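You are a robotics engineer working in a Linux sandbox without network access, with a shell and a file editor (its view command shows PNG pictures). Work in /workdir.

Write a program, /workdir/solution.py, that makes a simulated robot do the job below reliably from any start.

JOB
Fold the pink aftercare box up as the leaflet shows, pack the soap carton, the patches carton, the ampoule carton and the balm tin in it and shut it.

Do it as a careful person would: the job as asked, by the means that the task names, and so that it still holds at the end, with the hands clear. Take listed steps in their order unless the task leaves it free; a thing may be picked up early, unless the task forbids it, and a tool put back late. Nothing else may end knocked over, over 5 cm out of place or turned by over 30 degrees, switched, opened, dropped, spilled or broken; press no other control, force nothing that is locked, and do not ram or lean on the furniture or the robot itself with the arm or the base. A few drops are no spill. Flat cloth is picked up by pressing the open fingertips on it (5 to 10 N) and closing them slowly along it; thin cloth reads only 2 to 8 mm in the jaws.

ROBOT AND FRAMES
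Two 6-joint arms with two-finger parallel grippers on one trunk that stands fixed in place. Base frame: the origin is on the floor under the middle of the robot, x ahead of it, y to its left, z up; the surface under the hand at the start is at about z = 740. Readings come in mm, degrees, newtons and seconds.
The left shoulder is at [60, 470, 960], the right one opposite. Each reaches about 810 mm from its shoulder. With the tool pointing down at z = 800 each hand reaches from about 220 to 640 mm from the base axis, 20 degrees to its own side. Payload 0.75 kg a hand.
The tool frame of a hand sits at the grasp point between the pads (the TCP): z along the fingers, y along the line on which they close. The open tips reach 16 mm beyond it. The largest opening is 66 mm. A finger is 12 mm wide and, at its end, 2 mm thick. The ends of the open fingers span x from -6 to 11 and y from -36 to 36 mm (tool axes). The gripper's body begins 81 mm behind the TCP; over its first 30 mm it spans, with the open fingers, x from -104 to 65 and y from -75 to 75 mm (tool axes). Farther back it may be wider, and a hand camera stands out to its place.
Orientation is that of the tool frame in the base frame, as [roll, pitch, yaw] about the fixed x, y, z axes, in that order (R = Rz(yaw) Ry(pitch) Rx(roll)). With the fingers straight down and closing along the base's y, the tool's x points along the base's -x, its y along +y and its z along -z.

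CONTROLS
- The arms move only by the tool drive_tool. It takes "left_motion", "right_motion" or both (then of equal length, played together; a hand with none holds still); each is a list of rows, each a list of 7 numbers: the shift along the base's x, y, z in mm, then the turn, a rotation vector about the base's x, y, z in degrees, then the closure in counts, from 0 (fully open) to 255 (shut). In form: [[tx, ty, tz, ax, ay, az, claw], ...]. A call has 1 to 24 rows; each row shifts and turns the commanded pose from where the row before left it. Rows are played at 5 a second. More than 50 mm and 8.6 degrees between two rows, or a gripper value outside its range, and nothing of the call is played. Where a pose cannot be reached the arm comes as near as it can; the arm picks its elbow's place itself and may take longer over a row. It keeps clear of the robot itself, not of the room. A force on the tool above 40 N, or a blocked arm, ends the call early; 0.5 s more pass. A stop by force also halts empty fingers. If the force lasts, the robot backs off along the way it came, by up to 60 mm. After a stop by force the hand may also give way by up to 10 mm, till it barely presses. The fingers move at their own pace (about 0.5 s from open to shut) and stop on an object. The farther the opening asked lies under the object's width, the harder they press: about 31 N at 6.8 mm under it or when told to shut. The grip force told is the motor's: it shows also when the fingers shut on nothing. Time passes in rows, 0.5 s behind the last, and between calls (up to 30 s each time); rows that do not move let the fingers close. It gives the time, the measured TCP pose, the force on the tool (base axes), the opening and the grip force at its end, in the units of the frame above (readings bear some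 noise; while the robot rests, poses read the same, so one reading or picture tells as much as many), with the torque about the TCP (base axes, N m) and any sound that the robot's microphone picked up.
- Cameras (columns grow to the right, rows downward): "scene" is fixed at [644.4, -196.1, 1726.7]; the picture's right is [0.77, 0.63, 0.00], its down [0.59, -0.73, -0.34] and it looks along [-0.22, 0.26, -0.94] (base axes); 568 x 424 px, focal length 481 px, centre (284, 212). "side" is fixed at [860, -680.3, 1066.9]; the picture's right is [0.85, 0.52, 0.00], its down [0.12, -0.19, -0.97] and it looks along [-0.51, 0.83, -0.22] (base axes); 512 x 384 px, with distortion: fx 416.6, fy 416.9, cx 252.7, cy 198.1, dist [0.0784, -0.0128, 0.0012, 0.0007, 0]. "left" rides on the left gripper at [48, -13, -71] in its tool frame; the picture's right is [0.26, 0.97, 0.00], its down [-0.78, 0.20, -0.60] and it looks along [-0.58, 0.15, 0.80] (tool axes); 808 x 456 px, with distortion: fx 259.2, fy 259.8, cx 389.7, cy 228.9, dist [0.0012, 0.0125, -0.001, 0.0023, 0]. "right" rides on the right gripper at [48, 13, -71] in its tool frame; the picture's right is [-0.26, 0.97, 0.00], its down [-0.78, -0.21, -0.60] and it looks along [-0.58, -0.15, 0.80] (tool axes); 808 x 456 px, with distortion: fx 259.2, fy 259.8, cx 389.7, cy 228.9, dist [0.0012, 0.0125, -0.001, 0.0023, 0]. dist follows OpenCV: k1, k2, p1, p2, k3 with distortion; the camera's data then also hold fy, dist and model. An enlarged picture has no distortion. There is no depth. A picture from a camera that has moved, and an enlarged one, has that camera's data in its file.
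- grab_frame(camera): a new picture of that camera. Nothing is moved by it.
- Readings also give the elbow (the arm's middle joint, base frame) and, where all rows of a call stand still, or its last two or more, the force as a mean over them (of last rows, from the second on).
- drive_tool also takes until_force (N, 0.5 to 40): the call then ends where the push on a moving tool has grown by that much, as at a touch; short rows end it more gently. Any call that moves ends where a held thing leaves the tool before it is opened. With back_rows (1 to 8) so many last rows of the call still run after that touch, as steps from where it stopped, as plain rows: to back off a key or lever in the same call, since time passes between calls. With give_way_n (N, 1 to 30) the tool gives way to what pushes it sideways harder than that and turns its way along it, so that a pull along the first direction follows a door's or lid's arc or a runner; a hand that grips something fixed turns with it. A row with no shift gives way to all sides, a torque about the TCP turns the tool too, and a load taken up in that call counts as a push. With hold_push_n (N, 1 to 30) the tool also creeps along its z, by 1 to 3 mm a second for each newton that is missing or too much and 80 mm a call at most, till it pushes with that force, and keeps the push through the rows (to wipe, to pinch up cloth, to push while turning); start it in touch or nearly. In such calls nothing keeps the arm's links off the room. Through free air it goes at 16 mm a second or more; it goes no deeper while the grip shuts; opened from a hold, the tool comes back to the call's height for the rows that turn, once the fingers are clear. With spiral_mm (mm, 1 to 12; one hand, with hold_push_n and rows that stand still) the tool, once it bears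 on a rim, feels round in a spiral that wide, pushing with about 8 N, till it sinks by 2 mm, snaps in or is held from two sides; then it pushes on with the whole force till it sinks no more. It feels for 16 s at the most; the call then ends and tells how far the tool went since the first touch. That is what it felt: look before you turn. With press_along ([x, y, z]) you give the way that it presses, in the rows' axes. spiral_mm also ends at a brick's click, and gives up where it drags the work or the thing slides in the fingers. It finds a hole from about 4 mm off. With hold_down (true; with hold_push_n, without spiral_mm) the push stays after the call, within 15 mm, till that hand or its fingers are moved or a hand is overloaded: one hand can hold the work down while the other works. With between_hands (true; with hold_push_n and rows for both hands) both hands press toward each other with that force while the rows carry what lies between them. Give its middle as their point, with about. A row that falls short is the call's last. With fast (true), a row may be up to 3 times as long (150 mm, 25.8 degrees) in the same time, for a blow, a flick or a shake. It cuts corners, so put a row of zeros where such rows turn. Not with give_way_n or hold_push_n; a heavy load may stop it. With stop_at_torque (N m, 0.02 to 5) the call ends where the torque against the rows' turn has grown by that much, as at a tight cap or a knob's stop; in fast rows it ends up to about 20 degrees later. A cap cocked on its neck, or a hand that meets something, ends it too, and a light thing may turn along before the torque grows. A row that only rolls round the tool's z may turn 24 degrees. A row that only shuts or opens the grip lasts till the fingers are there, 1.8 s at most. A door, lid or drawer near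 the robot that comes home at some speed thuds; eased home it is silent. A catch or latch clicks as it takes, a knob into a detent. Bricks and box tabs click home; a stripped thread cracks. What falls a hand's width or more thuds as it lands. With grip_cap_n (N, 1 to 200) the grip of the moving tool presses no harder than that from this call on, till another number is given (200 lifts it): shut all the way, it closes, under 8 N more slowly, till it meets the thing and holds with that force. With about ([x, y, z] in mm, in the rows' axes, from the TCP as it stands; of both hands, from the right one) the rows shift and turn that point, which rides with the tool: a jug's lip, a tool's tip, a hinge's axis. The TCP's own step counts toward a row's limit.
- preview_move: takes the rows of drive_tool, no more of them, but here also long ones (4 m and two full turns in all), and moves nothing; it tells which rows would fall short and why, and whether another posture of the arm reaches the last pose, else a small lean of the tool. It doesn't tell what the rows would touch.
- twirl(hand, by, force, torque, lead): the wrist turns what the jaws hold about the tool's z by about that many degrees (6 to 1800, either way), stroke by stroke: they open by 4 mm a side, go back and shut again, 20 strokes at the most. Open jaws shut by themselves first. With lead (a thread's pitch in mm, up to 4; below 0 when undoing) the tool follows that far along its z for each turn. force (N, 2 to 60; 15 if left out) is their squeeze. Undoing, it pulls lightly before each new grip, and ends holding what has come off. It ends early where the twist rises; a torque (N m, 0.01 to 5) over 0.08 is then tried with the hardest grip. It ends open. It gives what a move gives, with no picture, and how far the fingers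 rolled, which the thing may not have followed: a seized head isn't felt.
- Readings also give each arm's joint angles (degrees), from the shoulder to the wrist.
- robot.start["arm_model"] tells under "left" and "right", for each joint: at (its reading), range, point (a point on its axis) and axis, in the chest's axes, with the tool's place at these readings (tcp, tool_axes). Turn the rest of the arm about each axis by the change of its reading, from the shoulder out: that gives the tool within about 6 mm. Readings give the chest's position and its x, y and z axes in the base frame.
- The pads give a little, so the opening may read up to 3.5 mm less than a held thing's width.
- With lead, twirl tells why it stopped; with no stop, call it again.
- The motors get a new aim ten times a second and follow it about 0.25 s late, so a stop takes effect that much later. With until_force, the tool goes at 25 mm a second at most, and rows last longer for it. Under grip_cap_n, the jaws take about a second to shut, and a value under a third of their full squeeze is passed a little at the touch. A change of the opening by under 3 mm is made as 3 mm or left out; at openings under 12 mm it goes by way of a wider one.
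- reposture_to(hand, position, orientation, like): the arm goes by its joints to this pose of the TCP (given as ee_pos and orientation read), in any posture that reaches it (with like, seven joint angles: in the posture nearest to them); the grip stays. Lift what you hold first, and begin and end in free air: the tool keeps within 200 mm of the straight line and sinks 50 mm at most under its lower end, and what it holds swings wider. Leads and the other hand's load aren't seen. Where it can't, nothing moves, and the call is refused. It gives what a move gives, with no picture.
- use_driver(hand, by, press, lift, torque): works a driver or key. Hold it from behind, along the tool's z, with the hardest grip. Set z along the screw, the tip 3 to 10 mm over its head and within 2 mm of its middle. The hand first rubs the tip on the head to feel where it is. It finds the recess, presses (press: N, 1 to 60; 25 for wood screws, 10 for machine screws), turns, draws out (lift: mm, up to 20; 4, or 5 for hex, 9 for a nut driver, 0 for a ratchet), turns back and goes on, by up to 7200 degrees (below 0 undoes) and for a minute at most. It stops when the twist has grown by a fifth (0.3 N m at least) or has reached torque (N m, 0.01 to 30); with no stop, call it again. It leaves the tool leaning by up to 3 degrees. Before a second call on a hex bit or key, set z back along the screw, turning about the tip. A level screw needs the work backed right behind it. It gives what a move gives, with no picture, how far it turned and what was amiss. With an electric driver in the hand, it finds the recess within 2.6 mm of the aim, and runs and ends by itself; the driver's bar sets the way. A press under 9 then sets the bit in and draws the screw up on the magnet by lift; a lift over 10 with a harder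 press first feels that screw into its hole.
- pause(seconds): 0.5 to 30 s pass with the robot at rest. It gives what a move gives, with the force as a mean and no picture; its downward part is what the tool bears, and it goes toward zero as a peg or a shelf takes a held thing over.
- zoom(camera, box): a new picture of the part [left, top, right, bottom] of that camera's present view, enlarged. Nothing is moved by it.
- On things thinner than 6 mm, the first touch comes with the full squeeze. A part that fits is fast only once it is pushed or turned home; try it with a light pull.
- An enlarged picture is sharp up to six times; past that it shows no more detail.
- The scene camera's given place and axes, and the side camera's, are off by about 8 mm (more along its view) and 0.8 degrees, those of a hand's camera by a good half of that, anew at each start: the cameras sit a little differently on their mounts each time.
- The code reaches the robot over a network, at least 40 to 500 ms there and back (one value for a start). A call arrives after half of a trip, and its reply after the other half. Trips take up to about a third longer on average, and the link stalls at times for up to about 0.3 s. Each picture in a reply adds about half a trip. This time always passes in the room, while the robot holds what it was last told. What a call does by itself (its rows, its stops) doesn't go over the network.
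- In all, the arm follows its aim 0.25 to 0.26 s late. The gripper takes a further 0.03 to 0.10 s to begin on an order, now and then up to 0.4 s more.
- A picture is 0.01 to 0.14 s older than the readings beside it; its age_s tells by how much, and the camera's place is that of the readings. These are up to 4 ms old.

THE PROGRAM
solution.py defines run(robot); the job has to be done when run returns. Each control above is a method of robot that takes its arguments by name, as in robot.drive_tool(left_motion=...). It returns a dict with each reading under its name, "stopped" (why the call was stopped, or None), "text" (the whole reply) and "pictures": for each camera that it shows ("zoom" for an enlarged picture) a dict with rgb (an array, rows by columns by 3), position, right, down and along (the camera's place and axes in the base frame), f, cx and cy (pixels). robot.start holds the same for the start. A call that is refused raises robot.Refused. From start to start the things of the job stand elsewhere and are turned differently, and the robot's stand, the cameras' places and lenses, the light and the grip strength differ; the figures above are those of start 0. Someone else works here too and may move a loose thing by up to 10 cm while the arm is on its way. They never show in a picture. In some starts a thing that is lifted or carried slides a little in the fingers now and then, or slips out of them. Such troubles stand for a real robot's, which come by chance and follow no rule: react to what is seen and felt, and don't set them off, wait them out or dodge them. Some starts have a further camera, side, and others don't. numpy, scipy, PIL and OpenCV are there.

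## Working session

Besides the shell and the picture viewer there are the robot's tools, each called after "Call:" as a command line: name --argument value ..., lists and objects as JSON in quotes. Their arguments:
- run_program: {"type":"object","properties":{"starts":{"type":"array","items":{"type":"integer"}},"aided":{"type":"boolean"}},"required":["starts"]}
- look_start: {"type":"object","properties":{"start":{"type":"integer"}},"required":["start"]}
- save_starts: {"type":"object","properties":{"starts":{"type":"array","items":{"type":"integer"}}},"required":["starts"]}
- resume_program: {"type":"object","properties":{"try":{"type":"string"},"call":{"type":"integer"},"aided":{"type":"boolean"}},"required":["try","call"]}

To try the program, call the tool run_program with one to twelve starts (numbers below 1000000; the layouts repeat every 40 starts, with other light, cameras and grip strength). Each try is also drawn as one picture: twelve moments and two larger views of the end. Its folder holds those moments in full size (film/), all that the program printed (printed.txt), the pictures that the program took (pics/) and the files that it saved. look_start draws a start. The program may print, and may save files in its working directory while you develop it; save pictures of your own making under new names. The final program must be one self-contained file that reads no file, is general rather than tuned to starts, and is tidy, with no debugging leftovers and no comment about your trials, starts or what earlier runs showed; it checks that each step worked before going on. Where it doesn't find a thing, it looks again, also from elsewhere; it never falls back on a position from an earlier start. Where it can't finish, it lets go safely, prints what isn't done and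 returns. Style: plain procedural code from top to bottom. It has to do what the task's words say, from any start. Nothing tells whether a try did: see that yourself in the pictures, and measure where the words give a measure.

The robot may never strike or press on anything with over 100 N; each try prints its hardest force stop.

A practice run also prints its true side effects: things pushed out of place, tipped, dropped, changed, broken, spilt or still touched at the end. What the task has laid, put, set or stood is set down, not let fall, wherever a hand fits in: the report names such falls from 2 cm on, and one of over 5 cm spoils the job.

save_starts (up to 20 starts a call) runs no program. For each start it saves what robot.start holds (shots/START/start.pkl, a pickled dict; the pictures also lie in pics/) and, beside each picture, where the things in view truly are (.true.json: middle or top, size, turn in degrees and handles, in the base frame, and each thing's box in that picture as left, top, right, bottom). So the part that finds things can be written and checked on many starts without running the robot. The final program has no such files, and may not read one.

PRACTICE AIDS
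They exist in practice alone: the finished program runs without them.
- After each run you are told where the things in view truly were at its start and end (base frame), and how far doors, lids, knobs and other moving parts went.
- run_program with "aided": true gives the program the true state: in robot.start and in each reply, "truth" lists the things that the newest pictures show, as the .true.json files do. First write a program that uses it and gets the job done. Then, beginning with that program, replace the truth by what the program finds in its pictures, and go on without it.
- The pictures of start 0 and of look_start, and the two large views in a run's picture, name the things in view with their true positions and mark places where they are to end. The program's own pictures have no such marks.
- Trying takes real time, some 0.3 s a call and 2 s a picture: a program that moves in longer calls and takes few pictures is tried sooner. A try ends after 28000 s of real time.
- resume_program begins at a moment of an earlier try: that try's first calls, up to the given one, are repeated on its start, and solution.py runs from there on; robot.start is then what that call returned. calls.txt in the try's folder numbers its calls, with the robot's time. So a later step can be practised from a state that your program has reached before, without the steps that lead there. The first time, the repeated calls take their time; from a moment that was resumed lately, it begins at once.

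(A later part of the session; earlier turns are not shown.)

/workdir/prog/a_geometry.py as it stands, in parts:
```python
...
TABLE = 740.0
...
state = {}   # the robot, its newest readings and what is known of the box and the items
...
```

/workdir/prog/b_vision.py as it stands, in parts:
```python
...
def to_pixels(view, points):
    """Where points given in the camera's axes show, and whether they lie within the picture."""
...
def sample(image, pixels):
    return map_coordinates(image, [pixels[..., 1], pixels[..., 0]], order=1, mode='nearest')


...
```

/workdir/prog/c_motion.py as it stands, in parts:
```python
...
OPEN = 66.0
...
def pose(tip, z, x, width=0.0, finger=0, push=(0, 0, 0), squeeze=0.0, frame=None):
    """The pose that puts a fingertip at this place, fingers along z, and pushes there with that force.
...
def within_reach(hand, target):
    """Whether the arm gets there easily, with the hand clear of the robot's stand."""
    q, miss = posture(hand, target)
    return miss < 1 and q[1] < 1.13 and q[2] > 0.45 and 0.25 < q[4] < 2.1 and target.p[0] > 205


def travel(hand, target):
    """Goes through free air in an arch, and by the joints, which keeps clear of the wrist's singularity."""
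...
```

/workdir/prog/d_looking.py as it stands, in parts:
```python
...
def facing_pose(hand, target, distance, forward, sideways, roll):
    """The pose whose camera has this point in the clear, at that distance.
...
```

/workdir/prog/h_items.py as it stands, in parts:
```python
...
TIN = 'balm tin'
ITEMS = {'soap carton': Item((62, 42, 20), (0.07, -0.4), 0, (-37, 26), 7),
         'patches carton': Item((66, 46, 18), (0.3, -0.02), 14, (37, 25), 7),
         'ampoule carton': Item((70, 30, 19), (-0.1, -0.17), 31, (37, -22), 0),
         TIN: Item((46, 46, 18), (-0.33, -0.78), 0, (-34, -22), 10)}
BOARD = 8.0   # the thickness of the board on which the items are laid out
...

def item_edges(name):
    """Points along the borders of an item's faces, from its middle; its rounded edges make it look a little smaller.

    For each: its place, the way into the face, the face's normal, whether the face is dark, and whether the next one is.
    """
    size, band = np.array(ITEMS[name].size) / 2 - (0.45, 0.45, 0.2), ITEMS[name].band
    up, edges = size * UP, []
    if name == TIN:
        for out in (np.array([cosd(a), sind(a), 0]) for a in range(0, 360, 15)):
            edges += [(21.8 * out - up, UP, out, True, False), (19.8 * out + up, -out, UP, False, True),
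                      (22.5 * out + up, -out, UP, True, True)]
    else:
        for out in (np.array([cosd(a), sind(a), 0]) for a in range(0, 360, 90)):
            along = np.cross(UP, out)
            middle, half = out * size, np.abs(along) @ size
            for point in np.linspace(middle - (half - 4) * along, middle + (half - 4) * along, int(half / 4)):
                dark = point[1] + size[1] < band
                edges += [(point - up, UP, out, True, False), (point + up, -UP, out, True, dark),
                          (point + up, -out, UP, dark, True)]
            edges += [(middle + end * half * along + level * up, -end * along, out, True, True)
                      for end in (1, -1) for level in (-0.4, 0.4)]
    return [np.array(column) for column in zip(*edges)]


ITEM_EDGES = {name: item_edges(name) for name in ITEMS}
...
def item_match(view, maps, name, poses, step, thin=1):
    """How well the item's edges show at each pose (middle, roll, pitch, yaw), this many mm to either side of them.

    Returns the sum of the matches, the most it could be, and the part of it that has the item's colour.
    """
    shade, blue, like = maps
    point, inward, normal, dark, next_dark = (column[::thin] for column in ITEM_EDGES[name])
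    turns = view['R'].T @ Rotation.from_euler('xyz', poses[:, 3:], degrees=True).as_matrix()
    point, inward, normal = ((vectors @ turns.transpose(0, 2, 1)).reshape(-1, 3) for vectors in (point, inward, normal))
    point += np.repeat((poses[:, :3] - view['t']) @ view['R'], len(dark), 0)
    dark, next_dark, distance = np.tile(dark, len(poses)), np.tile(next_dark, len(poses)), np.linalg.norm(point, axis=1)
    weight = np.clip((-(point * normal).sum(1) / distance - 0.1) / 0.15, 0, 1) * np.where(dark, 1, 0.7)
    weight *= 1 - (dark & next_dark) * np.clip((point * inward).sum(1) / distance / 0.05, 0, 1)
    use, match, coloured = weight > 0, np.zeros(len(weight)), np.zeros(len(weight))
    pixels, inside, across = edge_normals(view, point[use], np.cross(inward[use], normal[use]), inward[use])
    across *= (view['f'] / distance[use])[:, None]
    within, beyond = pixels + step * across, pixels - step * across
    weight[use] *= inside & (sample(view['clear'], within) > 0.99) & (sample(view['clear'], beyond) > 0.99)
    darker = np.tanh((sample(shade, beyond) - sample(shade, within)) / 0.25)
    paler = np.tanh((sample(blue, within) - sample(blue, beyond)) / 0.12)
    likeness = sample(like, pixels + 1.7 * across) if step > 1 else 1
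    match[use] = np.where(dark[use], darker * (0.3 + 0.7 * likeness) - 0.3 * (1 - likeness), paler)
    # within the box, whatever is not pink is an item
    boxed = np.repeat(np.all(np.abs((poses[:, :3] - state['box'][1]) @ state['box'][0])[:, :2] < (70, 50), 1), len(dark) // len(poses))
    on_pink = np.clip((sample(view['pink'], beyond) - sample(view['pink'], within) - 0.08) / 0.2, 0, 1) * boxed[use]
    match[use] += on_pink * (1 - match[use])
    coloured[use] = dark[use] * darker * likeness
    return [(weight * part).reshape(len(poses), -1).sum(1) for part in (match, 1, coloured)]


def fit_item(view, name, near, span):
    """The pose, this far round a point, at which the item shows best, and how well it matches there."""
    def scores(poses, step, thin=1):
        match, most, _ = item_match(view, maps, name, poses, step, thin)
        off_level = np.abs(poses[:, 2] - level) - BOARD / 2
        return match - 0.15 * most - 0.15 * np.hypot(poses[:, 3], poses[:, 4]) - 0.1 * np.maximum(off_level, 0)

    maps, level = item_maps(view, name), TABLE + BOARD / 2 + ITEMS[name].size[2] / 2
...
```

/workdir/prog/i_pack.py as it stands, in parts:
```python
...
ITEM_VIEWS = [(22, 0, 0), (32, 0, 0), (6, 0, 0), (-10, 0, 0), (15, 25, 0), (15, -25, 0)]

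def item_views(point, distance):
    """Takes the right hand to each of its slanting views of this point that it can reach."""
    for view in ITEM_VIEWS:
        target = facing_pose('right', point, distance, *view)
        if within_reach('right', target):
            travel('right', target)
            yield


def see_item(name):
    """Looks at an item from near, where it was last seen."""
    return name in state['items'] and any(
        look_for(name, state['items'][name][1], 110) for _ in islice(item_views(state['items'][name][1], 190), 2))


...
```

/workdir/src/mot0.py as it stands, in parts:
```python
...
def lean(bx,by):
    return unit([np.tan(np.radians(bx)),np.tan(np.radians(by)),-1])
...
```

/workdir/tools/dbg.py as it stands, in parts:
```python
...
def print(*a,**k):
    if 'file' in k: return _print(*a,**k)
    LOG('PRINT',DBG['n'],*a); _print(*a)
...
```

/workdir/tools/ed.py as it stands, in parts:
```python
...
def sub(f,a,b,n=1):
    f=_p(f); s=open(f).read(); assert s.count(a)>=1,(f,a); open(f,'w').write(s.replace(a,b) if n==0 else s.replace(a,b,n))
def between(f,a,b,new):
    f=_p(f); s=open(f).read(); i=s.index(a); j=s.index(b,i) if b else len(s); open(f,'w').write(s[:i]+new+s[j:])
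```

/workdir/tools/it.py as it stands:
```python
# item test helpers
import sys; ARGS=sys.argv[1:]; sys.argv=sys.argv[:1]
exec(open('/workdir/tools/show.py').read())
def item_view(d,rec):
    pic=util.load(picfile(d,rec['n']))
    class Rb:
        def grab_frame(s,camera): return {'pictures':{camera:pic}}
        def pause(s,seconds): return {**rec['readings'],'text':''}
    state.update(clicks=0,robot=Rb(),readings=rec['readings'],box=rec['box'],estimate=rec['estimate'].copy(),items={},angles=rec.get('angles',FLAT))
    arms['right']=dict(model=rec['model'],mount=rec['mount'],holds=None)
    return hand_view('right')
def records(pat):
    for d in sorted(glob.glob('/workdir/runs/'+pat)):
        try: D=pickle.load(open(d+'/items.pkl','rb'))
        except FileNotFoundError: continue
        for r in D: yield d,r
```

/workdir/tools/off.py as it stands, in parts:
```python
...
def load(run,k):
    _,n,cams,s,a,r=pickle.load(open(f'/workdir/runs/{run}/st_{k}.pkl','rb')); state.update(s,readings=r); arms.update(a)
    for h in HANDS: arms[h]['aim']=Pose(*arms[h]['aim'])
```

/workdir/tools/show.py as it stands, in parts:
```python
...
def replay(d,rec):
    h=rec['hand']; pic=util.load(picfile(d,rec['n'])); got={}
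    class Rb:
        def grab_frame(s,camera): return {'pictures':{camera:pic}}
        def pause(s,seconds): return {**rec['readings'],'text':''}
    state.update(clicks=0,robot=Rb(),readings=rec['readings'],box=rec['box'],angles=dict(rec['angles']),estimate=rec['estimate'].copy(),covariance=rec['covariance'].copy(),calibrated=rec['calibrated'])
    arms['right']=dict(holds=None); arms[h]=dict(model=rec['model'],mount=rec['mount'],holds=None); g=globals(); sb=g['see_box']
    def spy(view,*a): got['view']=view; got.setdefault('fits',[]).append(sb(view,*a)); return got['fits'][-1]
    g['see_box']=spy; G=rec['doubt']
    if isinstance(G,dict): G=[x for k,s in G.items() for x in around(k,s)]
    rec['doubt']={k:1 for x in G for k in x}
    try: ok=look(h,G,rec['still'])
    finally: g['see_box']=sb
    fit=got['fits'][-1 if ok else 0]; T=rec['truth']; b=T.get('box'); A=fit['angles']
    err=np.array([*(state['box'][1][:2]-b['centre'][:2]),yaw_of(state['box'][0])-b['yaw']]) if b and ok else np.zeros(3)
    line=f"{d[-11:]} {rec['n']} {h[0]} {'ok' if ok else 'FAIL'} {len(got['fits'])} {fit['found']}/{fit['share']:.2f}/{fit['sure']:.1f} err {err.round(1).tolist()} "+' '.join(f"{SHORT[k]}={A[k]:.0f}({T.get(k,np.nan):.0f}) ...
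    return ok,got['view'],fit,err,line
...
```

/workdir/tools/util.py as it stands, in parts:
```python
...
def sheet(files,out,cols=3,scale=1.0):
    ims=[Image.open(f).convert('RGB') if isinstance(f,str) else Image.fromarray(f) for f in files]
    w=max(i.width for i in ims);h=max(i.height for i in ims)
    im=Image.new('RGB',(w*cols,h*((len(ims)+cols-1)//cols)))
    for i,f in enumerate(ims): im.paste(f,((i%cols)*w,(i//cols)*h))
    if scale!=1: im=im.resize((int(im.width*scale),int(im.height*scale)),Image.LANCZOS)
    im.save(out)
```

```bash
cd /workdir && cat prog/f_front.py; cat tools/dbg.py tools/build.py; cat tools/evali.py
```

```text
# ---------------------------------------------------------------- the ears

FRONT_PLACE = (369, 99, -31)   # where the box lies while its front is folded

# For each ear: its corner of the box, the hand that folds it, how that hand leans inward along x
# and along y (at the start and at the end), the height of its tip and how far it bends the ear.
EARS = {'right front ear': ((1, -1), 'right', (4, -14), (8, 20), 13, 132),
        'left front ear': ((-1, -1), 'right', (-9, -14), (3, 20), 15, 132),
        'left back ear': ((-1, 1), 'left', (4, -14), (8, 27), 12, 138),
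        'right back ear': ((1, 1), 'left', (4, -14), (8, 27), 12, 138)}


def ear_pose(name, angle, push=0, up=0):
    """The outer finger lies against the ear, low down and near its end. It rises, which keeps the ear off the floor."""
    (sx, sy), _, x_leans, y_leans, height, _ = EARS[name]
    z = lean(-sx * np.interp(angle, (60, 130), x_leans), -sy * np.interp(angle, (0, 70), y_leans))
    along = np.array([-sx * sind(angle), sy * cosd(angle), 0])
    normal = np.array([sx * cosd(angle), sy * sind(angle), 0])
    bulk = np.array([(side * (5 + 0.32 * back), -sx * y, -back) for back in (0, 30) for side in (-1, 1)
                     for y in (0.1 * back, 2 + 0.47 * back)]) @ tool_axes(z, (0, -1, 0)).T
    height += np.interp(angle, (0, 70), (0, 6))
    tip = np.array([sx * 88.5, sy * 63.3, height + up]) + 45 * along + (1.2 - (bulk @ normal).min()) * normal
    return pose(tip, z, (0, -1, 0), 30, -sx, -push * normal)


def fold_ear(name):
    """Swings an ear in till it stays across the box."""
    (sx, sy), hand, _, _, _, goal = EARS[name]
    for _ in range(4):
        approach(hand, lambda: pose((sx * 55, sy * 65 - 25, 125), lean(0, -sy * 8), (0, -1, 0), OPEN), around(name, 50))
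        angle = state['angles'][name]
        if angle > 70:
            return
        start = np.clip(angle - 15, -18, 50)
        go(**{hand: [ear_pose(name, start, up=70), ear_pose(name, start)]})
        go(40, **{hand: [ear_pose(name, now, np.interp(now - angle, (0, 20, 70), (0, 1, 2)))
                         for now in np.linspace(angle, goal, 9)]})
        wait(5)
        go(60, **{hand: [ear_pose(name, now) for now in (110, 90, 70, 55)] + [ear_pose(name, 55, up=70)]})
        resync(hand)
        state['angles'][name] = 70.0
    raise Trouble(f'the {name} does not stay in')


def pin(spot, z):
    """The left hand holds the floor down at this spot."""
    def at(up, press=0, width=0):
        return pose((*spot, CARD + 2 + up), z, (0, -1, 0), width, push=-press * UP)

    before = state['box']
    approach('left', lambda: at(110, width=OPEN))
    if box_shift(before) > 20:
        raise Trouble('the box has been moved')
    go(left=[at(95)] * 5 + [at(12)])
    go(25, left=[at(0), at(0, 16)])


def unpin():
    go(left=arms['left']['aim']._replace(load=np.zeros(6)))
    rise('left', 95)


def fold_front_ears():
    arrange(*FRONT_PLACE, 12)
    pin((-5, 45), lean(10, -22))
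    fold_ear('right front ear')
    fold_ear('left front ear')
    park('right')
    unpin()


# ---------------------------------------------------------------- the front wall

GRIP_X = np.array([15.0, 0, 0])   # the right hand works on the front wall a little right of its middle
FRONT = ('front wall', 'wall top', 'inner wall')


def slope(angle):
    """The direction that rises from the box's y axis by this angle."""
    return np.array([0, cosd(angle), sind(angle)])


def wall_point(wall, r):
    return GRIP_X + (0, -66.5, 1.2) + r * slope(180 - wall)


def front_point(wall, total, r):
    """The point on the inner wall's outer face, r from its crease; total is the sum of the three creases."""
    top = np.interp(total - wall, (60, 120, 170), (8, 22, 55))
    return wall_point(wall, 51.2) + 6.8 * slope(180 - wall - top) + r * slope(180 - total) + 1.2 * slope(270 - total)


def front_angles():
    return state['angles']['front wall'], sum(state['angles'][name] for name in FRONT)


def front_stage(creases, sides=76, ears=80):
    return dict(zip(FRONT, creases)) | {'left side': sides, 'right side': sides, 'left front ear': ears, 'right front ear': ears}


# how the front may stand before it is rolled in, or after it has sprung back
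ROLLED_IN = front_stage((90, 84, 96), 89, 89)
FRONT_STAGES = [front_stage((wall, top, inner)) for wall in (0, 14, 27, 40, 52)
                for top, inner in ((2, 20), (4, 42), (6, 62), (25, 65), (45, 65), (50, 10))] + [
    front_stage((65, 55, 65)), front_stage((78, 75, 90), 85, 85), ROLLED_IN]


def look_at_front():
    approach('right', lambda: pose((15, -115, 135), lean(0, 12), (-1, 0, 0), OPEN), FRONT_STAGES)
    return front_angles()


def wall_pose(height, down=0, width=9, squeeze=0):
    """The right hand's fingers stand on either side of the doubled front wall, as upright as its reach allows."""
    tip = GRIP_X + (0, -63, height)
    distance = np.linalg.norm((in_base(state['box'], tip) - SHOULDER['right'])[:2])
    return pose(tip, lean(0, np.interp(distance, (587, 642), (2, 17))), (-1, 0, 0), width, push=-down * UP, squeeze=squeeze)


def slanting_pose(tip, tilt, width, finger, push=(0, 0, 0), back=0):
    """The right hand's fingers point toward the lid, and a little to the left, which avoids the wrist's singularity."""
    aside = np.interp(tilt, (12, 32), (0, 25))
    z = cosd(aside) * lean(0, tilt) - (sind(aside), 0, 0)
    return pose(tip - back * z, z, (-1, 0, 0), width, finger, push)


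def lift_front():
    """The near finger bears on the hook close to its crease, and lifts the front wall off the table by friction."""
    def at(wall, off=0, back=0, inward=0, lift=0):
        push = inward * slope(-wall) + lift * slope(90 - wall)
        return slanting_pose(front_point(wall, wall + hook, 4) - (0, off, 0), 50, OPEN, -1, push, back)

    hook = fold_of('inner wall')
    travel('right', at(0, 8, 130))
    go(right=at(0, 8, 30))
    go(40, right=[at(0, 8), at(0), at(0, inward=7)])
    go(40, right=[at(wall, inward=inward, lift=2) for wall, inward in ((8, 7), (18, 7), (30, 5), (42, 4), (56, 3))])
    wait(3)
    go(60, right=[at(40), at(28, 4), at(20, 12, 10), at(20, 12, 130)])
    state['angles']['front wall'] = 28.0


def roll_front():
    """The near finger raises the front wall and backs it, while the far one rolls the inner wall in over the ears.

    The wall has to stand before the hook touches the ears, or the hook drags them inward and jams on them.
    """
    def raising(wall, width=OPEN, back=0):
        push = np.interp(wall, (25, 90), (0, 4)) * (back == 0)
        return slanting_pose(wall_point(wall, 45) + 1.2 * slope(270 - wall), 57, width, -1, push * slope(90 - wall), back)

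    def rolling(total, wall=85):
        tilt = np.interp(total, (140, 162, 195, 210, 255), (56, 40, 14, 4, 2))
        tip = front_point(wall, total, np.interp(total, (140, 200), (39, 36))) + slope(270 - total)
        width = ((tip - wall_point(wall, 0)) @ slope(90 - wall) + 1.2) / cosd(90 - wall - tilt)
        push = (0, 2, -np.interp(total, (145, 225), (0, 7)))
        return slanting_pose(tip, tilt, width, 1, push)._replace(squeeze=SHUT * (total > 215))

    start = front_angles()[0] - 10
    travel('right', raising(start, back=130))
    go(right=raising(start, back=22))
    go(50, right=[raising(wall) for wall in np.linspace(start, 84, 8)])
    go(35, cap=12, right=[raising(84, 52)] * 3)
    if reading('right', 'gripper_width') > 57:
        raise Trouble('the far finger has caught on the edge of the inner wall')
    bear_down('right', [rolling(total) for total in (162, 180, 195, 210, 225, 240, 255)], 35)
    go(30, right=[wall_pose(np.clip(tip_now('right')[2], 5, 15), 4, squeeze=SHUT)] * 8)
    if not 4 < reading('right', 'gripper_width') < 22:
        raise Trouble('the doubled wall is not in the hand')


def ridge_pose(y, height, press=0):
    return pose((-72, y, height), lean(21, -10), (0, -1, 0), push=-press * UP)


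def land_on_ridge(y):
    """Sets the left hand's tips on the doubled wall at this y. Returns the aim that brought them there."""
    aim = y + 1
    for _ in range(3):
        go(60, left=ridge_pose(aim, 68))
        go(25, left=[ridge_pose(aim, 56), ridge_pose(aim, 54, 5)])
        miss = tip_now('left')[1] - y
        if abs(miss) < 2:
            break
        aim -= 0.8 * miss
    return aim


def press_tabs_home(clicks):
    """While the right hand pinches the doubled wall, the left presses on its ridge till this many clicks are heard.

    The hard pinch brings the tabs over their slots; they click home as it eases.
    """
    aside, pinch = pose((-120, 0, 115), lean(21, -10), (0, -1, 0)), arms['right']['aim']
    unpin()
    go(left=[aside, aside._replace(width=OPEN)])
    state['angles'].update(ROLLED_IN)
    look('left')
    go(left=[aside, ridge_pose(-60, 90)])
    for y, press in ((-61, 24), (-58.5, 28), (-63.5, 30)):
        aim = land_on_ridge(y)
        if tip_now('left')[2] < 48:
            continue
        go(30, cap=200, right=[pinch] * 10)
        go(25, left=[ridge_pose(aim, 54, share * press) for share in (0.4, 0.6, 0.8, 1) for _ in range(2)])
        go(30, cap=5, right=[pinch] * 3)
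        wait(3)
        if state['clicks'] >= clicks:
            break
    go(30, right=[pinch._replace(width=40, load=np.zeros(6), squeeze=0)] * 2)
    wait(4)
    go(left=[ridge_pose(aim, 56), ridge_pose(aim, 90), aside])
    rise('right', 90)


def crease_front():
    """Bends the inner wall to a hook."""
    park('right')
    fold_flat('inner wall', 54, lambda: arrange(*FRONT_PLACE, 20), 0.5)


def fold_front():
    """Raises the front wall, and rolls the hook in till its tabs hold."""
    for _ in range(4):
        wall, total = front_angles()
        if wall > 80 and total > 240:
            return
        if wall < 12 and total - wall < 42:
            crease_front()
        arrange(*FRONT_PLACE, 16)
        pin((-40, 55), lean(10, -25))
        wall, total = look_at_front()
        if wall < 12 and total - wall < 42:
            unpin()
            continue
        if wall < 18:
            lift_front()
            if look_at_front()[0] < 18:
                unpin()
                continue
        clicks = state['clicks'] + 2
        roll_front()
        press_tabs_home(clicks)
        look_at_front()
    raise Trouble('the front wall does not hold')
# ---- dev harness
import pickle,sys,base64,zlib
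DBG=dict(n=0,truth=[],looks=[]); FIRST,LAST,BLOB=0,99,{}; WATCH=True
SHORT={n:''.join(w[0] for w in n.split()) for n in NAMES[1:]}; SHORT.update(lid='lid',flap='fl')
def LOG(*a): print(*a,file=open('log.txt','a'))
def r1(v,k=1): return str(np.round(np.asarray(v,float),k).tolist()).replace(' ','').replace('.0,',',').replace('.0]',']')
def truth_of(T):
    out={}
    for t in T or []:
        n=t['name'].replace('pink aftercare box ','').replace('lid wing','wing').replace('lid flap','flap')
        if 'now' in t and n in SHORT: out[n]=t['now']
        elif t['name']=='pink aftercare box': out['box']=t
        elif t['name'].endswith(('carton','tin','board')): out[t['name'].split()[0]]=t
    return out
class Spy:
    def __init__(s,r): s.r=r; s.start=r.start; s.Refused=r.Refused
    def __getattr__(s,k):
        def f(**kw):
            DBG['n']+=1
            try: z=getattr(s.r,k)(**kw)
            except s.Refused as e: LOG('  REFUSED',DBG['n'],str(e)[:150]); raise
            if z.get('pictures'):
                DBG['truth']=truth_of(z.get('truth')); DBG['pic']=DBG['n']
                if 'heard' in z.get('text',''): LOG('  HEARD in picture',DBG['n'])
            else:
                o=[l[:130] for l in z.get('text','').split('\n') if l and not l.startswith(('clock','left_','right_','chest','truth','left joints','right joints')) and 'left the tool' not in l]
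                o=[l for l in o if not l.startswith('stops so far')]
                if o: LOG('  TEXT',DBG['n'],o[:2])
                if 'box' in state and 'aim' in arms.get('right',{}):
                    state['readings']=z; f=sys._getframe(1)
                    while f.f_code.co_name in('go','play','wait','set_command','resync','go'): f=f.f_back
                    hs=[h for h in HANDS if h+'_motion' in kw] or HANDS
                    for h in hs:
                        if k=='drive_tool' and not z['stopped'] and np.linalg.norm(chain(arms[h]['model'],arms[h]['command'])[0]-arms[h]['sent'][0])<.01: pickle.dump(dict(n=DBG['n'],hand=h,fn=f.f_code.co_name,adrift=arms[h]['adrift'],command=arms[h]['command'],way=arms[h]['way'],load=arms[h]['aim'].load,read=read_joints(h),holds=arms[h]['holds']),open('servo.pkl','ab'))
                    _print(DBG['n'],f.f_code.co_name,'STOP'*bool(z['stopped']),*[f"{h[0]} {r1(tip_now(h))} off {r1((chain(arms[h]['model'],true_joints(h))[0]-arms[h]['aim'].p)@state['box'][0])} F {r1(reading(h,'wrist_force')@state['box'][0],0)} w {reading(h,'gripper_width')}/{arms[h]['aim'].width:.0f} g {reading(h,'grip_force')}" for h in hs],file=open('trace.txt','a'))
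            return z
        return f
def peek(tag='',zoom=None,size=150):
    """truth from the fixed cameras, and maybe a close side picture"""
    if not WATCH or DBG.get('dry'): return
    T={}
    for cam in ('side',) if 'side' in DBG['cams'] else ('scene',):
        sd=DBG['cams'][cam]; d=in_base(state['box'],np.array(zoom or (0,40,30),float))-sd['position']; D=d@sd['along']; u=sd['f']*(d@sd['right'])/D+sd['cx']; v=sd['f']*(d@sd['down'])/D+sd['cy']; w=(size if zoom else 260)*sd['f']/D
        state['robot'].zoom(camera=cam,box=[max(0,int(u-w)),max(0,int(v-w*.75)),min(sd['size'][1],int(u+w)),min(sd['size'][0],int(v+w*.75))]); T.update(DBG['truth'])
    b=T.get('box'); LOG('   ~',tag,DBG['n'],' '.join(f'{SHORT[k]}{v:.0f}' for k,v in T.items() if k in SHORT and abs(v)>2),b and r1(b['centre'][:2]+[b['yaw'],b['tilt']],0))
_see_box,_look,_hand_view=see_box,look,hand_view
def see_box(view,doubt,*a):
    fit=DBG['fit']=_see_box(view,doubt,*a); DBG['searches']+=1; return fit
def look(hand,doubt=(),still=False):
    rec=dict(hand=hand,doubt=doubt,box=state['box'],angles=dict(state['angles']),estimate=state['estimate'].copy(),mount=arms[hand]['mount'],model=arms[hand]['model'],calibrated=state['calibrated'],covariance=state['covariance'].copy(),still=still)
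    DBG['searches']=0; ok=_look(hand,doubt,still); fit=DBG['fit']; T=DBG['truth']; b=T.get('box')
    rec.update(n=DBG['pic'],truth=T,ok=ok,readings={k:v for k,v in state['readings'].items() if k.startswith(hand)}); DBG['looks'].append(rec); pickle.dump(DBG['looks'],open('looks.pkl','wb'))
    f=sys._getframe(1)
    while f.f_code.co_name in('approach','<genexpr>','<lambda>','wrapped','look_at_panel','look_at_front','look_at_lid'): f=f.f_back
    A=fit['angles']; show=[k for k in A if any(k in g for g in doubt) or abs(A[k]-T.get(k,A[k]))>5]
    if rec['calibrated'] or not ok: LOG(' look',DBG['pic'],f.f_code.co_name,hand[0],'' if ok else 'FAILED',['','','direct','wide'][DBG['searches']],f"{fit['found']}/{fit['share']:.2f}/{fit['sure']:.1f}",r1([*state['box'][1][:2],yaw_of(state['box'][0])],0),
        'err',b and r1([*(state['box'][1][:2]-b['centre'][:2]),yaw_of(state['box'][0])-b['yaw']],0),'nudge',r1(abs(state['estimate'][NUDGES[hand]]).max()),' '.join(f"{SHORT[k]}={A[k]:.0f}({T.get(k,np.nan):.0f})" for k in show))
    return ok
def logged(name,after=None):
    g=globals()[name]
    def wrapped(*a,**k):
        r=g(*a,**k); LOG('  ',name,DBG['n'],*[r1(x) if isinstance(x,float) else x for x in a if isinstance(x,(str,int,float))],'->',r1(r) if isinstance(r,float) else r if isinstance(r,(bool,int)) else '',after(*a) if after else ''); return r
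    globals()[name]=wrapped
_fit_item,_look_for=fit_item,look_for; DBG['items']=[]
def fit_item(view,name,near,span):
    r=_fit_item(view,name,near,span)
    if span>6: DBG['ifit']=r
    return r
def look_for(name,near,span,*o):
    ok=_look_for(name,near,span,*o); p,m,most,col=DBG['ifit']; T=DBG['truth']; t=T.get(name.split()[0]); f=sys._getframe(1)
    while f.f_code.co_name in('still_there','<genexpr>','wrapped'): f=f.f_back
    DBG['items'].append(dict(tag=f.f_code.co_name+' '+name,name=name,near=near,span=span,n=DBG['pic'],truth=T,box=state['box'],angles=dict(state['angles']),estimate=state['estimate'].copy(),mount=arms['right']['mount'],model=arms['right']['model'],readings={k:x for k,x in state['readings'].items() if k.startswith('right')})); pickle.dump(DBG['items'],open('items.pkl','wb'))
    LOG(' item',DBG['pic'],f.f_code.co_name,name[:4],'' if ok else 'FAILED',f'{m:.0f}/{most:.0f}/{col:.0f}','in box',r1((p[:3]-UP*ITEMS[name].size[2]/2-state['box'][1])@state['box'][0],0),'err',t and r1([*(p[:3]-t['centre']),(p[5]-t['yaw']+90)%180-90 if name!=TIN else 0],0),t and t['tilt'] or '')
    return ok
for n_ in ('pick_up','rake','move_aside','swing_lid_over','tuck_flap','shut_on_edge','catch_edge','bend_panel','slide_blank','roll_front','press_tabs_home','lift_lid','push_lid_up','land_on_ridge'): logged(n_)
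_wait=wait
def wait(s):
    _wait(s)
    if s>=2: peek(sys._getframe(1).f_code.co_name)
_print=print
def print(*a,**k):
    if 'file' in k: return _print(*a,**k)
    LOG('PRINT',DBG['n'],*a); _print(*a)
def mark(k):
    pickle.dump((k,DBG['n'],DBG['cams'],{a:b for a,b in state.items() if a not in('robot','readings')},{h:{a:(tuple(b) if a=='aim' else b) for a,b in arms[h].items()} for h in HANDS},{a:b for a,b in state['readings'].items() if a!='pictures'}),open(f'st_{k}.pkl','wb'))
def run(robot):
    robot=Spy(robot); first=FIRST
    if BLOB:
        first,DBG['n'],DBG['cams'],s,a,r=pickle.loads(zlib.decompress(base64.b64decode(BLOB[min(BLOB,key=lambda k:np.abs(np.array(k)-np.r_[robot.start['left_ee_pos'],robot.start['right_ee_pos']]).sum())]))); state.update({'guesses':(),**s},robot=robot,readings=r); arms.update(a)
        for h in HANDS: arms[h]['aim']=Pose(*arms[h]['aim']); arms[h].setdefault('last',(*arms[h]['sent'],0)); arms[h]['adrift']=True
    else:
        DBG['cams']={c:{**{k:v for k,v in p.items() if k!='rgb'},'size':p['rgb'].shape} for c,p in robot.start['pictures'].items()}; start_up(robot)
    for k,(name,step) in list(enumerate(STEPS))[first:LAST+1]:
        LOG('STEP',k,name,'call',DBG['n'],'t',round(state['readings']['clock'])); mark(k)
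        if not attempt(name,step): LOG('GAVE UP'); return
        if k==0: LOG('  offsets',r1(state['estimate'][:12]))
    LOG('END call',DBG['n'],'t',round(state['readings']['clock'])); mark(k+1); peek('end')
# usage: build.py [final] [last=N] [from=runs/X/st_K.pkl] [nowatch] [extra.py ...] -> solution.py
import sys,glob,zlib,base64,pickle
src=''.join(open(f).read() for f in sorted(glob.glob('/workdir/prog/[a-z]_*.py'))); A=sys.argv[1:]
if 'final' not in A:
    src+='\n'+open('/workdir/tools/dbg.py').read()
    for a in A:
        if a.startswith('last='): src+='LAST=%s\n'%a[5:]
        elif a=='nowatch': src+='WATCH=False\n'
        elif a.startswith('from='): b=open(a[5:],'rb').read(); s=pickle.loads(b); src+='BLOB[%r]=%r\n'%(tuple(s[5]['left_ee_pos']+s[5]['right_ee_pos']),base64.b64encode(zlib.compress(b))); print(a,'resume at call',s[1])
        else: src+=open(a).read()
open('/workdir/solution.py','w').write(src)
exec(compile(src,'solution.py','exec'),{})
exec(open('/workdir/tools/it.py').read())
from multiprocessing import Pool
def job(a):
    d,r=a; v=item_view(d,r); out=[]
    off=np.array(json.loads([l for l in open(d+'/log.txt') if l.startswith('off ')][0][4:]))
    for name in ITEMS:
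        t=r['truth'].get(name.split()[0]); kind=r['tag'].split()[0]
        if kind=='held' or not t or (kind!='over' and name not in r['tag']): continue
        c=np.r_[t['centre'][:2]+off,t['centre'][2]-ITEMS[name].size[2]/2]; t0=time.time()
        p,m,most,col=fit_item(v,name,c+(20,-15,0)*np.array(kind!='hover'),{'over':170,'hover':12}.get(kind,110)); yaw=p[5]; tilt=np.hypot(*p[3:5]); p=p[:3]-UP*ITEMS[name].size[2]/2
        out.append((kind,name,d[-8:],r['n'],p-c,0 if name==TIN else (yaw-t['yaw']+90)%180-90,m,most,time.time()-t0,tilt-t['tilt'],col))
    return out
with Pool(2) as P: out=sum(P.map(job,list(records(ARGS[0]))),[])
for kind in ('over','near','hover','dropped'):
    for name in ITEMS:
        o=[x for x in out if x[0]==kind and x[1]==name]
        if not o: continue
        good=[x for x in o if np.abs(x[4][:2]).max()<9 and abs(x[5])<10]; E=np.array([[*x[4],x[5],x[9]] for x in good]); sh=np.array([x[6]/max(x[7],1) for x in good])
        print(kind,name[:5],len(good),'/',len(o),'mean',E.mean(0).round(1),'sd',E.std(0).round(1),'share',np.percentile(sh,[0,15,50]).round(2),'match',np.percentile([x[6] for x in good],[0,50]).round(),'col',np.percentile([x[10] for x in good],[0,50]).round(),'BAD',[(x[2],x[3],round(x[6]),float(round(x[6]/max(x[7],1),2))) for x in o if not any(x is g for g in good)])
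```

```bash
cd /workdir && sed -i "s/return {\*\*rec\['readings'\],'text':''}/return {**rec['readings'],'text':'','stopped':None}/" tools/show.py tools/it.py && sed -i "s/state.update(clicks=0,robot=Rb(),readings=rec\['readings'\],box=rec\['box'\],angles=dict/state.update(clicks=0,guesses=(),robot=Rb(),readings=rec['readings'],box=rec['box'],angles=dict/" tools/show.py && cat tools/vt.py && cat > tools/showi.py <<'E'
# showi.py run n.. : replays item looks -> /tmp/a.png ; with 'all' only prints
exec(open('/workdir/tools/it.py').read())
def redo(d,r):
    v=item_view(d,r); name=r['name']; T=r['truth']
    state['items']=r.get('items') or {o:(np.eye(3),np.array(T[o.split()[0]]['centre'],float)) for o in ITEMS if o.split()[0] in T}
    p,m,most,col=fit_item(v,name,r['near'],r['span']); t=T.get(name.split()[0])
    line=f"{d[-11:]} {r['n']} {r['tag']} {m:.0f}/{most:.0f}/{col:.0f} err {t and np.round([*(p[:3]-t['centre']),(p[5]-t['yaw']+90)%180-90 if name!=TIN else 0]).tolist()}"
    im=v['rgb'].copy(); R=Rotation.from_euler('xyz',p[3:],degrees=True).as_matrix()
    px=to_pixels(v,(ITEM_EDGES[name][0]@R.T+p[:3]-v['t'])@v['R'])[0]
    for u in px: cv2.circle(im,tuple(np.round(u).astype(int).tolist()),1,(255,0,0),-1)
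    return line,im
if __name__=='__main__':
    ims=[]
    for a in ARGS:
        if '_' in a: d='/workdir/runs/'+a; L={r['n']:r for r in pickle.load(open(d+'/items.pkl','rb'))}; continue
        for n in (L if a=='all' else [int(a)]):
            line,im=redo(d,L[n]); print(line); ims+=[im]*(a!='all')
    if ims: util.sheet(ims,'/tmp/a.png',2 if len(ims)<5 else 3,1.0 if len(ims)<5 else 0.66)
E
python tools/showi.py 072_start19 all 788 801 805 808; grep ' item' runs/072_start19/log.txt
```

```text
# vision test helpers
import sys,glob,json,pickle,time; sys.path.insert(0,'/workdir/tools')
import util
for f in sorted(glob.glob('/workdir/prog/[a-z]_*.py')): exec(open(f).read())
def axes(p): return orthonormal([p['right'],p['down'],p['along']])
def draw(view,fit):
    im=view['rgb'].copy(); im[view['open']==0]//=2; im[...,2][view['open']==0]+=60
    pts,pix,n,pan=box_edges(view,fit['box'],panel_frames(fit['angles']))
    if len(pts):
        off,drop=find_steps(view['pink'],view['open'],pix,n,3)
        for p,o,d in zip(pix,off,drop): cv2.circle(im,(int(p[0]+.5),int(p[1]+.5)),2,(0,140,0) if d>.15 and abs(o)<2 else (0,0,255),-1)
    return im
FLAT={n:0. for n in NAMES[1:]}
072_start19 664 find_item soap carton 24/35/12 err [-1.0, 2.0, -1.0, 0.0]
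072_start19 667 see_item soap carton 27/35/15 err [-1.0, 3.0, -1.0, -0.0]
072_start19 670 find_item patches carton 13/38/7 err [5.0, 3.0, -4.0, -4.0]
072_start19 673 see_item patches carton 14/42/10 err [-1.0, 1.0, 1.0, -0.0]
072_start19 676 find_item ampoule carton 9/23/10 err [-0.0, 3.0, -2.0, -0.0]
072_start19 679 see_item ampoule carton 13/26/13 err [-1.0, 2.0, -0.0, -0.0]
072_start19 682 find_item balm tin 20/39/4 err [1.0, 2.0, -3.0, 0.0]
072_start19 685 see_item balm tin 23/39/7 err [-0.0, 2.0, -1.0, 0.0]
072_start19 688 see_item soap carton 27/35/15 err [-0.0, 3.0, -1.0, 0.0]
072_start19 691 pick_up soap carton 12/19/0 err [-1.0, 4.0, 1.0, -1.0]
072_start19 704 pack soap carton 19/21/0 err [-1.0, 3.0, 2.0, 1.0]
072_start19 708 see_item patches carton 15/42/11 err [0.0, 2.0, -3.0, -1.0]
072_start19 711 see_item balm tin 23/39/7 err [-0.0, 2.0, -1.0, 0.0]
072_start19 714 pick_up balm tin 23/37/8 err [0.0, 2.0, -2.0, 0.0]
072_start19 724 see_item patches carton 14/42/10 err [-0.0, 2.0, -2.0, -0.0]
072_start19 727 rake patches carton 19/42/13 err [-1.0, 1.0, 1.0, 0.0]
072_start19 736 see_item patches carton 15/38/10 err [-1.0, 2.0, -1.0, 0.0]
072_start19 739 pick_up patches carton 12/20/3 err [-0.0, 2.0, -2.0, -0.0]
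072_start19 752 pack patches carton 23/24/0 err [-1.0, 3.0, 2.0, -0.0]
072_start19 756 see_item ampoule carton 12/26/13 err [-1.0, 3.0, -0.0, -0.0]
072_start19 759 see_item balm tin 21/39/5 err [-2.0, 2.0, -1.0, 0.0]
072_start19 762 pick_up balm tin 22/37/7 err [-1.0, 3.0, -1.0, 0.0]
072_start19 773 see_item ampoule carton 13/26/14 err [-1.0, 3.0, -1.0, -1.0]
072_start19 776 rake ampoule carton 12/26/13 err [-1.0, 2.0, -0.0, 0.0]
072_start19 785 see_item ampoule carton 13/26/14 err [-1.0, 2.0, -1.0, 0.0]
072_start19 788 pick_up ampoule carton 13/22/14 err [-2.0, 1.0, -11.0, -0.0]
072_start19 801 pack ampoule carton 26/26/0 err [-0.0, 2.0, -1.0, -1.0]
072_start19 805 see_item ampoule carton 12/16/-0 err [8.0, 32.0, 9.0, 89.0]
072_start19 808 see_item ampoule carton 21/26/0 err [-1.0, 3.0, 1.0, 0.0]
072_start19 811 find_item ampoule carton 9/20/0 err [60.0, 49.0, -1.0, 90.0]
072_start19 814 find_item ampoule carton 17/23/1 err [-0.0, 3.0, -1.0, -1.0]
072_start19 817 find_item ampoule carton 4/12/4 err [431.0, -320.0, 1.0, 0.0]
072_start19 820 find_item ampoule carton -1/3/0 err [211.0, 213.0, 2.0, -51.0]
072_start19 823 find_item ampoule carton 10/13/1 err [10.0, 19.0, 4.0, -3.0]
072_start19 826 find_item ampoule carton 20/26/1 err [-0.0, 4.0, -1.0, -1.0]
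072_start19 788 pick_up ampoule carton 13/22/14 err [-2.0, 1.0, -11.0, -0.0]
072_start19 801 pack ampoule carton 26/26/0 err [-0.0, 2.0, -1.0, -1.0]
072_start19 805 see_item ampoule carton 12/16/-0 err [8.0, 32.0, 9.0, 89.0]
072_start19 808 see_item ampoule carton 21/26/0 err [-1.0, 3.0, 1.0, 0.0]
STEP 10 find the items call 659 t 1331
 item 664 find_item soap  24/35/12 in box [189,10,7] err [-1,2,-1,0] 
 item 667 see_item soap  27/35/15 in box [189,10,7] err [-1,3,-1,-0] 
 item 670 find_item patc  13/38/7 in box [286,130,4] err [5,3,-4,-4] 
 item 673 see_item patc  14/42/10 in box [283,123,9] err [-1,1,1,-0] 
 item 676 find_item ampo  9/23/10 in box [183,122,6] err [-0,3,-2,-0] 
 item 679 see_item ampo  13/26/13 in box [183,120,7] err [-1,2,-0,-0] 
 item 682 find_item balm  20/39/4 in box [290,16,5] err [1,2,-3,0] 
 item 685 see_item balm  23/39/7 in box [289,15,7] err [-0,2,-1,0] 
 item 688 see_item soap  27/35/15 in box [188,11,7] err [-0,3,-1,0] 
 item 691 pick_up soap  12/19/0 in box [187,11,9] err [-1,4,1,-1] 
 item 704 pack soap  14/17/0 in box [-36,23,1] err [-0,2,-2,2] 
 item 708 see_item patc  15/42/11 in box [281,127,5] err [0,2,-3,-1] 
 item 711 see_item balm  23/39/7 in box [286,17,7] err [-0,2,-1,0] 
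 item 714 pick_up balm  23/37/8 in box [287,17,6] err [0,2,-2,0] 
 item 724 see_item patc  14/42/10 in box [281,126,6] err [-0,2,-2,-0] 
 item 727 rake patc  19/42/13 in box [281,125,9] err [-1,1,1,0] 
 item 736 see_item patc  15/38/10 in box [281,67,7] err [-1,2,-1,0] 
 item 739 pick_up patc  12/20/3 in box [281,68,6] err [-0,2,-2,-0] 
 item 752 pack patc  9/20/1 in box [41,22,-1] err [-0,3,-4,-1] 
 item 756 see_item ampo  12/26/13 in box [181,121,7] err [-1,3,-0,-0] 
 item 759 see_item balm  21/39/5 in box [184,10,7] err [-2,2,-1,0] 
 item 762 pick_up balm  22/37/7 in box [184,10,7] err [-1,3,-1,0] 
 item 773 see_item ampo  13/26/14 in box [181,121,7] err [-1,3,-1,-1] 
 item 776 rake ampo  12/26/13 in box [181,121,7] err [-1,2,-0,0] 
 item 785 see_item ampo  13/26/14 in box [185,52,7] err [-1,2,-1,0] 
 item 788 pick_up ampo  13/22/14 in box [185,50,-3] err [-2,1,-11,-0] 
 item 801 pack ampo FAILED 2/10/3 in box [41,-8,9] err [13,14,6,37] 
 item 805 see_item ampo FAILED 3/12/5 in box [-32,2,15] err [-30,74,13,-2] 
 item 808 see_item ampo FAILED 1/11/2 in box [-35,11,11] err [-25,82,8,-8] 
 item 811 find_item ampo FAILED -1/5/0 in box [61,13,7] err [43,15,5,-52] 
 item 814 find_item ampo FAILED 5/20/7 in box [-29,-24,14] err [-47,53,11,-0] 
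 item 817 find_item ampo FAILED 4/12/4 in box [571,59,3] err [431,-320,1,0] 
 item 820 find_item ampo FAILED -1/3/0 in box [36,271,5] err [211,213,2,-51] 
 item 823 find_item ampo FAILED 0/4/1 in box [21,20,5] err [20,48,2,-9] 
 item 826 find_item ampo FAILED 3/9/4 in box [53,-46,1] err [-5,-21,-2,88] 
```

View /tmp/a.png

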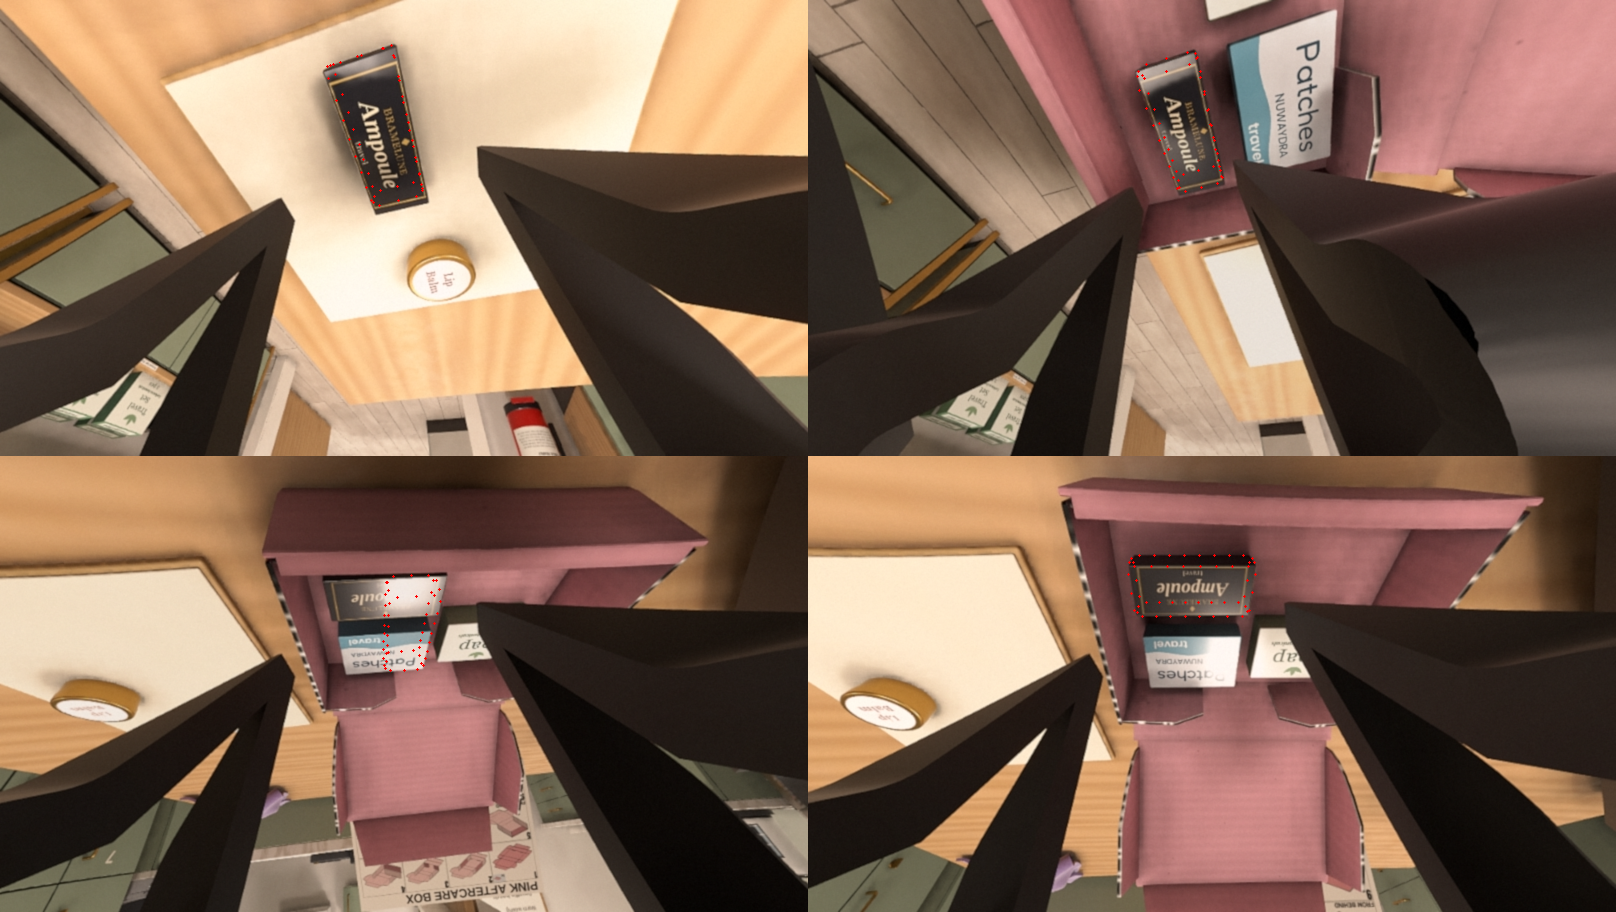

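```bash
cd /workdir && cat tools/ed.py && python - <<'E'
exec(open('tools/ed.py').read())
sub('prog/h_items.py','''def item_edges(name):''','''def boxed(points):
    return np.all(np.abs((points - state['box'][1]) @ state['box'][0])[..., :2] < (70, 50), -1)


def item_edges(name):''')
sub('prog/h_items.py','''    boxed = np.repeat(np.all(np.abs((poses[:, :3] - state['box'][1]) @ state['box'][0])[:, :2] < (70, 50), 1), len(dark) // len(poses))
    on_pink = np.clip((sample(view['pink'], beyond) - sample(view['pink'], within) - 0.08) / 0.2, 0, 1) * boxed[use]
    match[use] += on_pink * (1 - match[use])
''','''    on_pink = np.clip((sample(view['pink'], beyond) - sample(view['pink'], within) - 0.08) / 0.2, 0, 1)
    match[use] += on_pink * (1 - match[use]) * np.repeat(boxed(poses[:, :3]), len(use) // len(poses))[use]
''')
sub('prog/h_items.py','''        off_level = np.abs(poses[:, 2] - level) - BOARD / 2
        return match - 0.15 * most - 0.15 * np.hypot(poses[:, 3], poses[:, 4]) - 0.1 * np.maximum(off_level, 0)
''','''        bottom = poses[:, 2] - ITEMS[name].size[2] / 2
        unlikely = 0.1 * np.maximum(bottom - TABLE - BOARD, 0) + 0.3 * np.maximum(min(near[2], TABLE + BOARD) - 2 - bottom, 0)
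        return match - 0.15 * most - 0.15 * np.hypot(poses[:, 3], poses[:, 4]) - unlikely
''')
between('prog/i_pack.py','def item_views','def see_item','''def item_views(point, distance):
    """Takes the right hand to each of its views of this point that it can reach: slanting ones, or into the box from above."""
    targets = [facing_pose('right', point, distance, *view) for view in ITEM_VIEWS]
    if boxed(point):
        x = (point - state['box'][1]) @ state['box'][0][:, 0]
        targets = [pose((x + ahead, y, 100), lean(0, 6), (-1, 0, 0), OPEN) for ahead, y in ((25, 0), (45, -15))]
    for target in targets:
        if within_reach('right', target):
            travel('right', target)
            yield


''')
E
sed -n '/^def item_views/,/^def see_item/p' prog/i_pack.py | tail -5; sed -i "s/name=name,near=near,span=span,/name=name,near=near,span=span,items=before,/; s/    ok=_look_for(name,near,span,\*o);/    before=dict(state['items']); ok=_look_for(name,near,span,*o);/" tools/dbg.py; python tools/showi.py 072_start19 all | cut -c13-; ls -d runs/*/items.pkl | cut -d_ -f1 | uniq -c
```

```text
import os
def _p(f): return '/workdir/'+f if os.path.exists('/workdir/'+f) else '/workdir/prog/'+f
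def sub(f,a,b,n=1):
    f=_p(f); s=open(f).read(); assert s.count(a)>=1,(f,a); open(f,'w').write(s.replace(a,b) if n==0 else s.replace(a,b,n))
def between(f,a,b,new):
    f=_p(f); s=open(f).read(); i=s.index(a); j=s.index(b,i) if b else len(s); open(f,'w').write(s[:i]+new+s[j:])
            travel('right', target)
            yield


def see_item(name):
664 find_item soap carton 24/35/12 err [-1.0, 2.0, -1.0, 0.0]
667 see_item soap carton 27/35/16 err [-0.0, 3.0, -1.0, -0.0]
670 find_item patches carton 13/39/7 err [4.0, 4.0, -4.0, -4.0]
673 see_item patches carton 14/42/10 err [-2.0, 1.0, 1.0, 0.0]
676 find_item ampoule carton 9/23/10 err [0.0, 3.0, -2.0, -0.0]
679 see_item ampoule carton 13/26/14 err [-1.0, 2.0, -0.0, -0.0]
682 find_item balm tin 20/39/4 err [1.0, 2.0, -2.0, 0.0]
685 see_item balm tin 23/39/7 err [-0.0, 2.0, -1.0, 0.0]
688 see_item soap carton 27/35/15 err [-0.0, 3.0, -1.0, -0.0]
691 pick_up soap carton 12/18/0 err [-1.0, 4.0, 1.0, -1.0]
704 pack soap carton 19/21/0 err [-1.0, 3.0, 2.0, 1.0]
708 see_item patches carton 15/41/10 err [-1.0, 1.0, 2.0, -0.0]
711 see_item balm tin 23/39/7 err [-0.0, 2.0, -1.0, 0.0]
714 pick_up balm tin 23/37/8 err [0.0, 2.0, -2.0, 0.0]
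724 see_item patches carton 14/42/10 err [-1.0, 2.0, -1.0, -0.0]
727 rake patches carton 19/42/13 err [-1.0, 1.0, 1.0, 0.0]
736 see_item patches carton 15/38/10 err [-1.0, 2.0, -1.0, 0.0]
739 pick_up patches carton 12/20/3 err [-0.0, 2.0, -2.0, -0.0]
752 pack patches carton 23/24/0 err [-1.0, 3.0, 2.0, -0.0]
756 see_item ampoule carton 12/26/13 err [-1.0, 3.0, -0.0, -0.0]
759 see_item balm tin 21/39/5 err [-1.0, 3.0, -1.0, 0.0]
762 pick_up balm tin 23/38/8 err [-1.0, 2.0, -0.0, 0.0]
773 see_item ampoule carton 13/26/13 err [-1.0, 2.0, -0.0, -1.0]
776 rake ampoule carton 12/26/13 err [-1.0, 2.0, -0.0, -0.0]
785 see_item ampoule carton 13/26/14 err [-1.0, 2.0, -1.0, 0.0]
788 pick_up ampoule carton 8/19/8 err [1.0, 0.0, -4.0, -1.0]
801 pack ampoule carton 26/26/0 err [-0.0, 2.0, 0.0, -1.0]
805 see_item ampoule carton 12/16/-0 err [8.0, 32.0, 9.0, 89.0]
808 see_item ampoule carton 20/26/0 err [-1.0, 3.0, 1.0, 0.0]
811 find_item ampoule carton 9/20/0 err [60.0, 49.0, -1.0, 90.0]
814 find_item ampoule carton 18/25/1 err [-1.0, 2.0, 1.0, -3.0]
817 find_item ampoule carton 4/12/5 err [432.0, -320.0, -0.0, 1.0]
820 find_item ampoule carton -1/5/0 err [122.0, 110.0, 5.0, -53.0]
823 find_item ampoule carton 10/13/1 err [10.0, 19.0, 4.0, -3.0]
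826 find_item ampoule carton 20/26/1 err [-1.0, 4.0, -1.0, -1.0]
      8 runs/058
      3 runs/069
      1 runs/072
```

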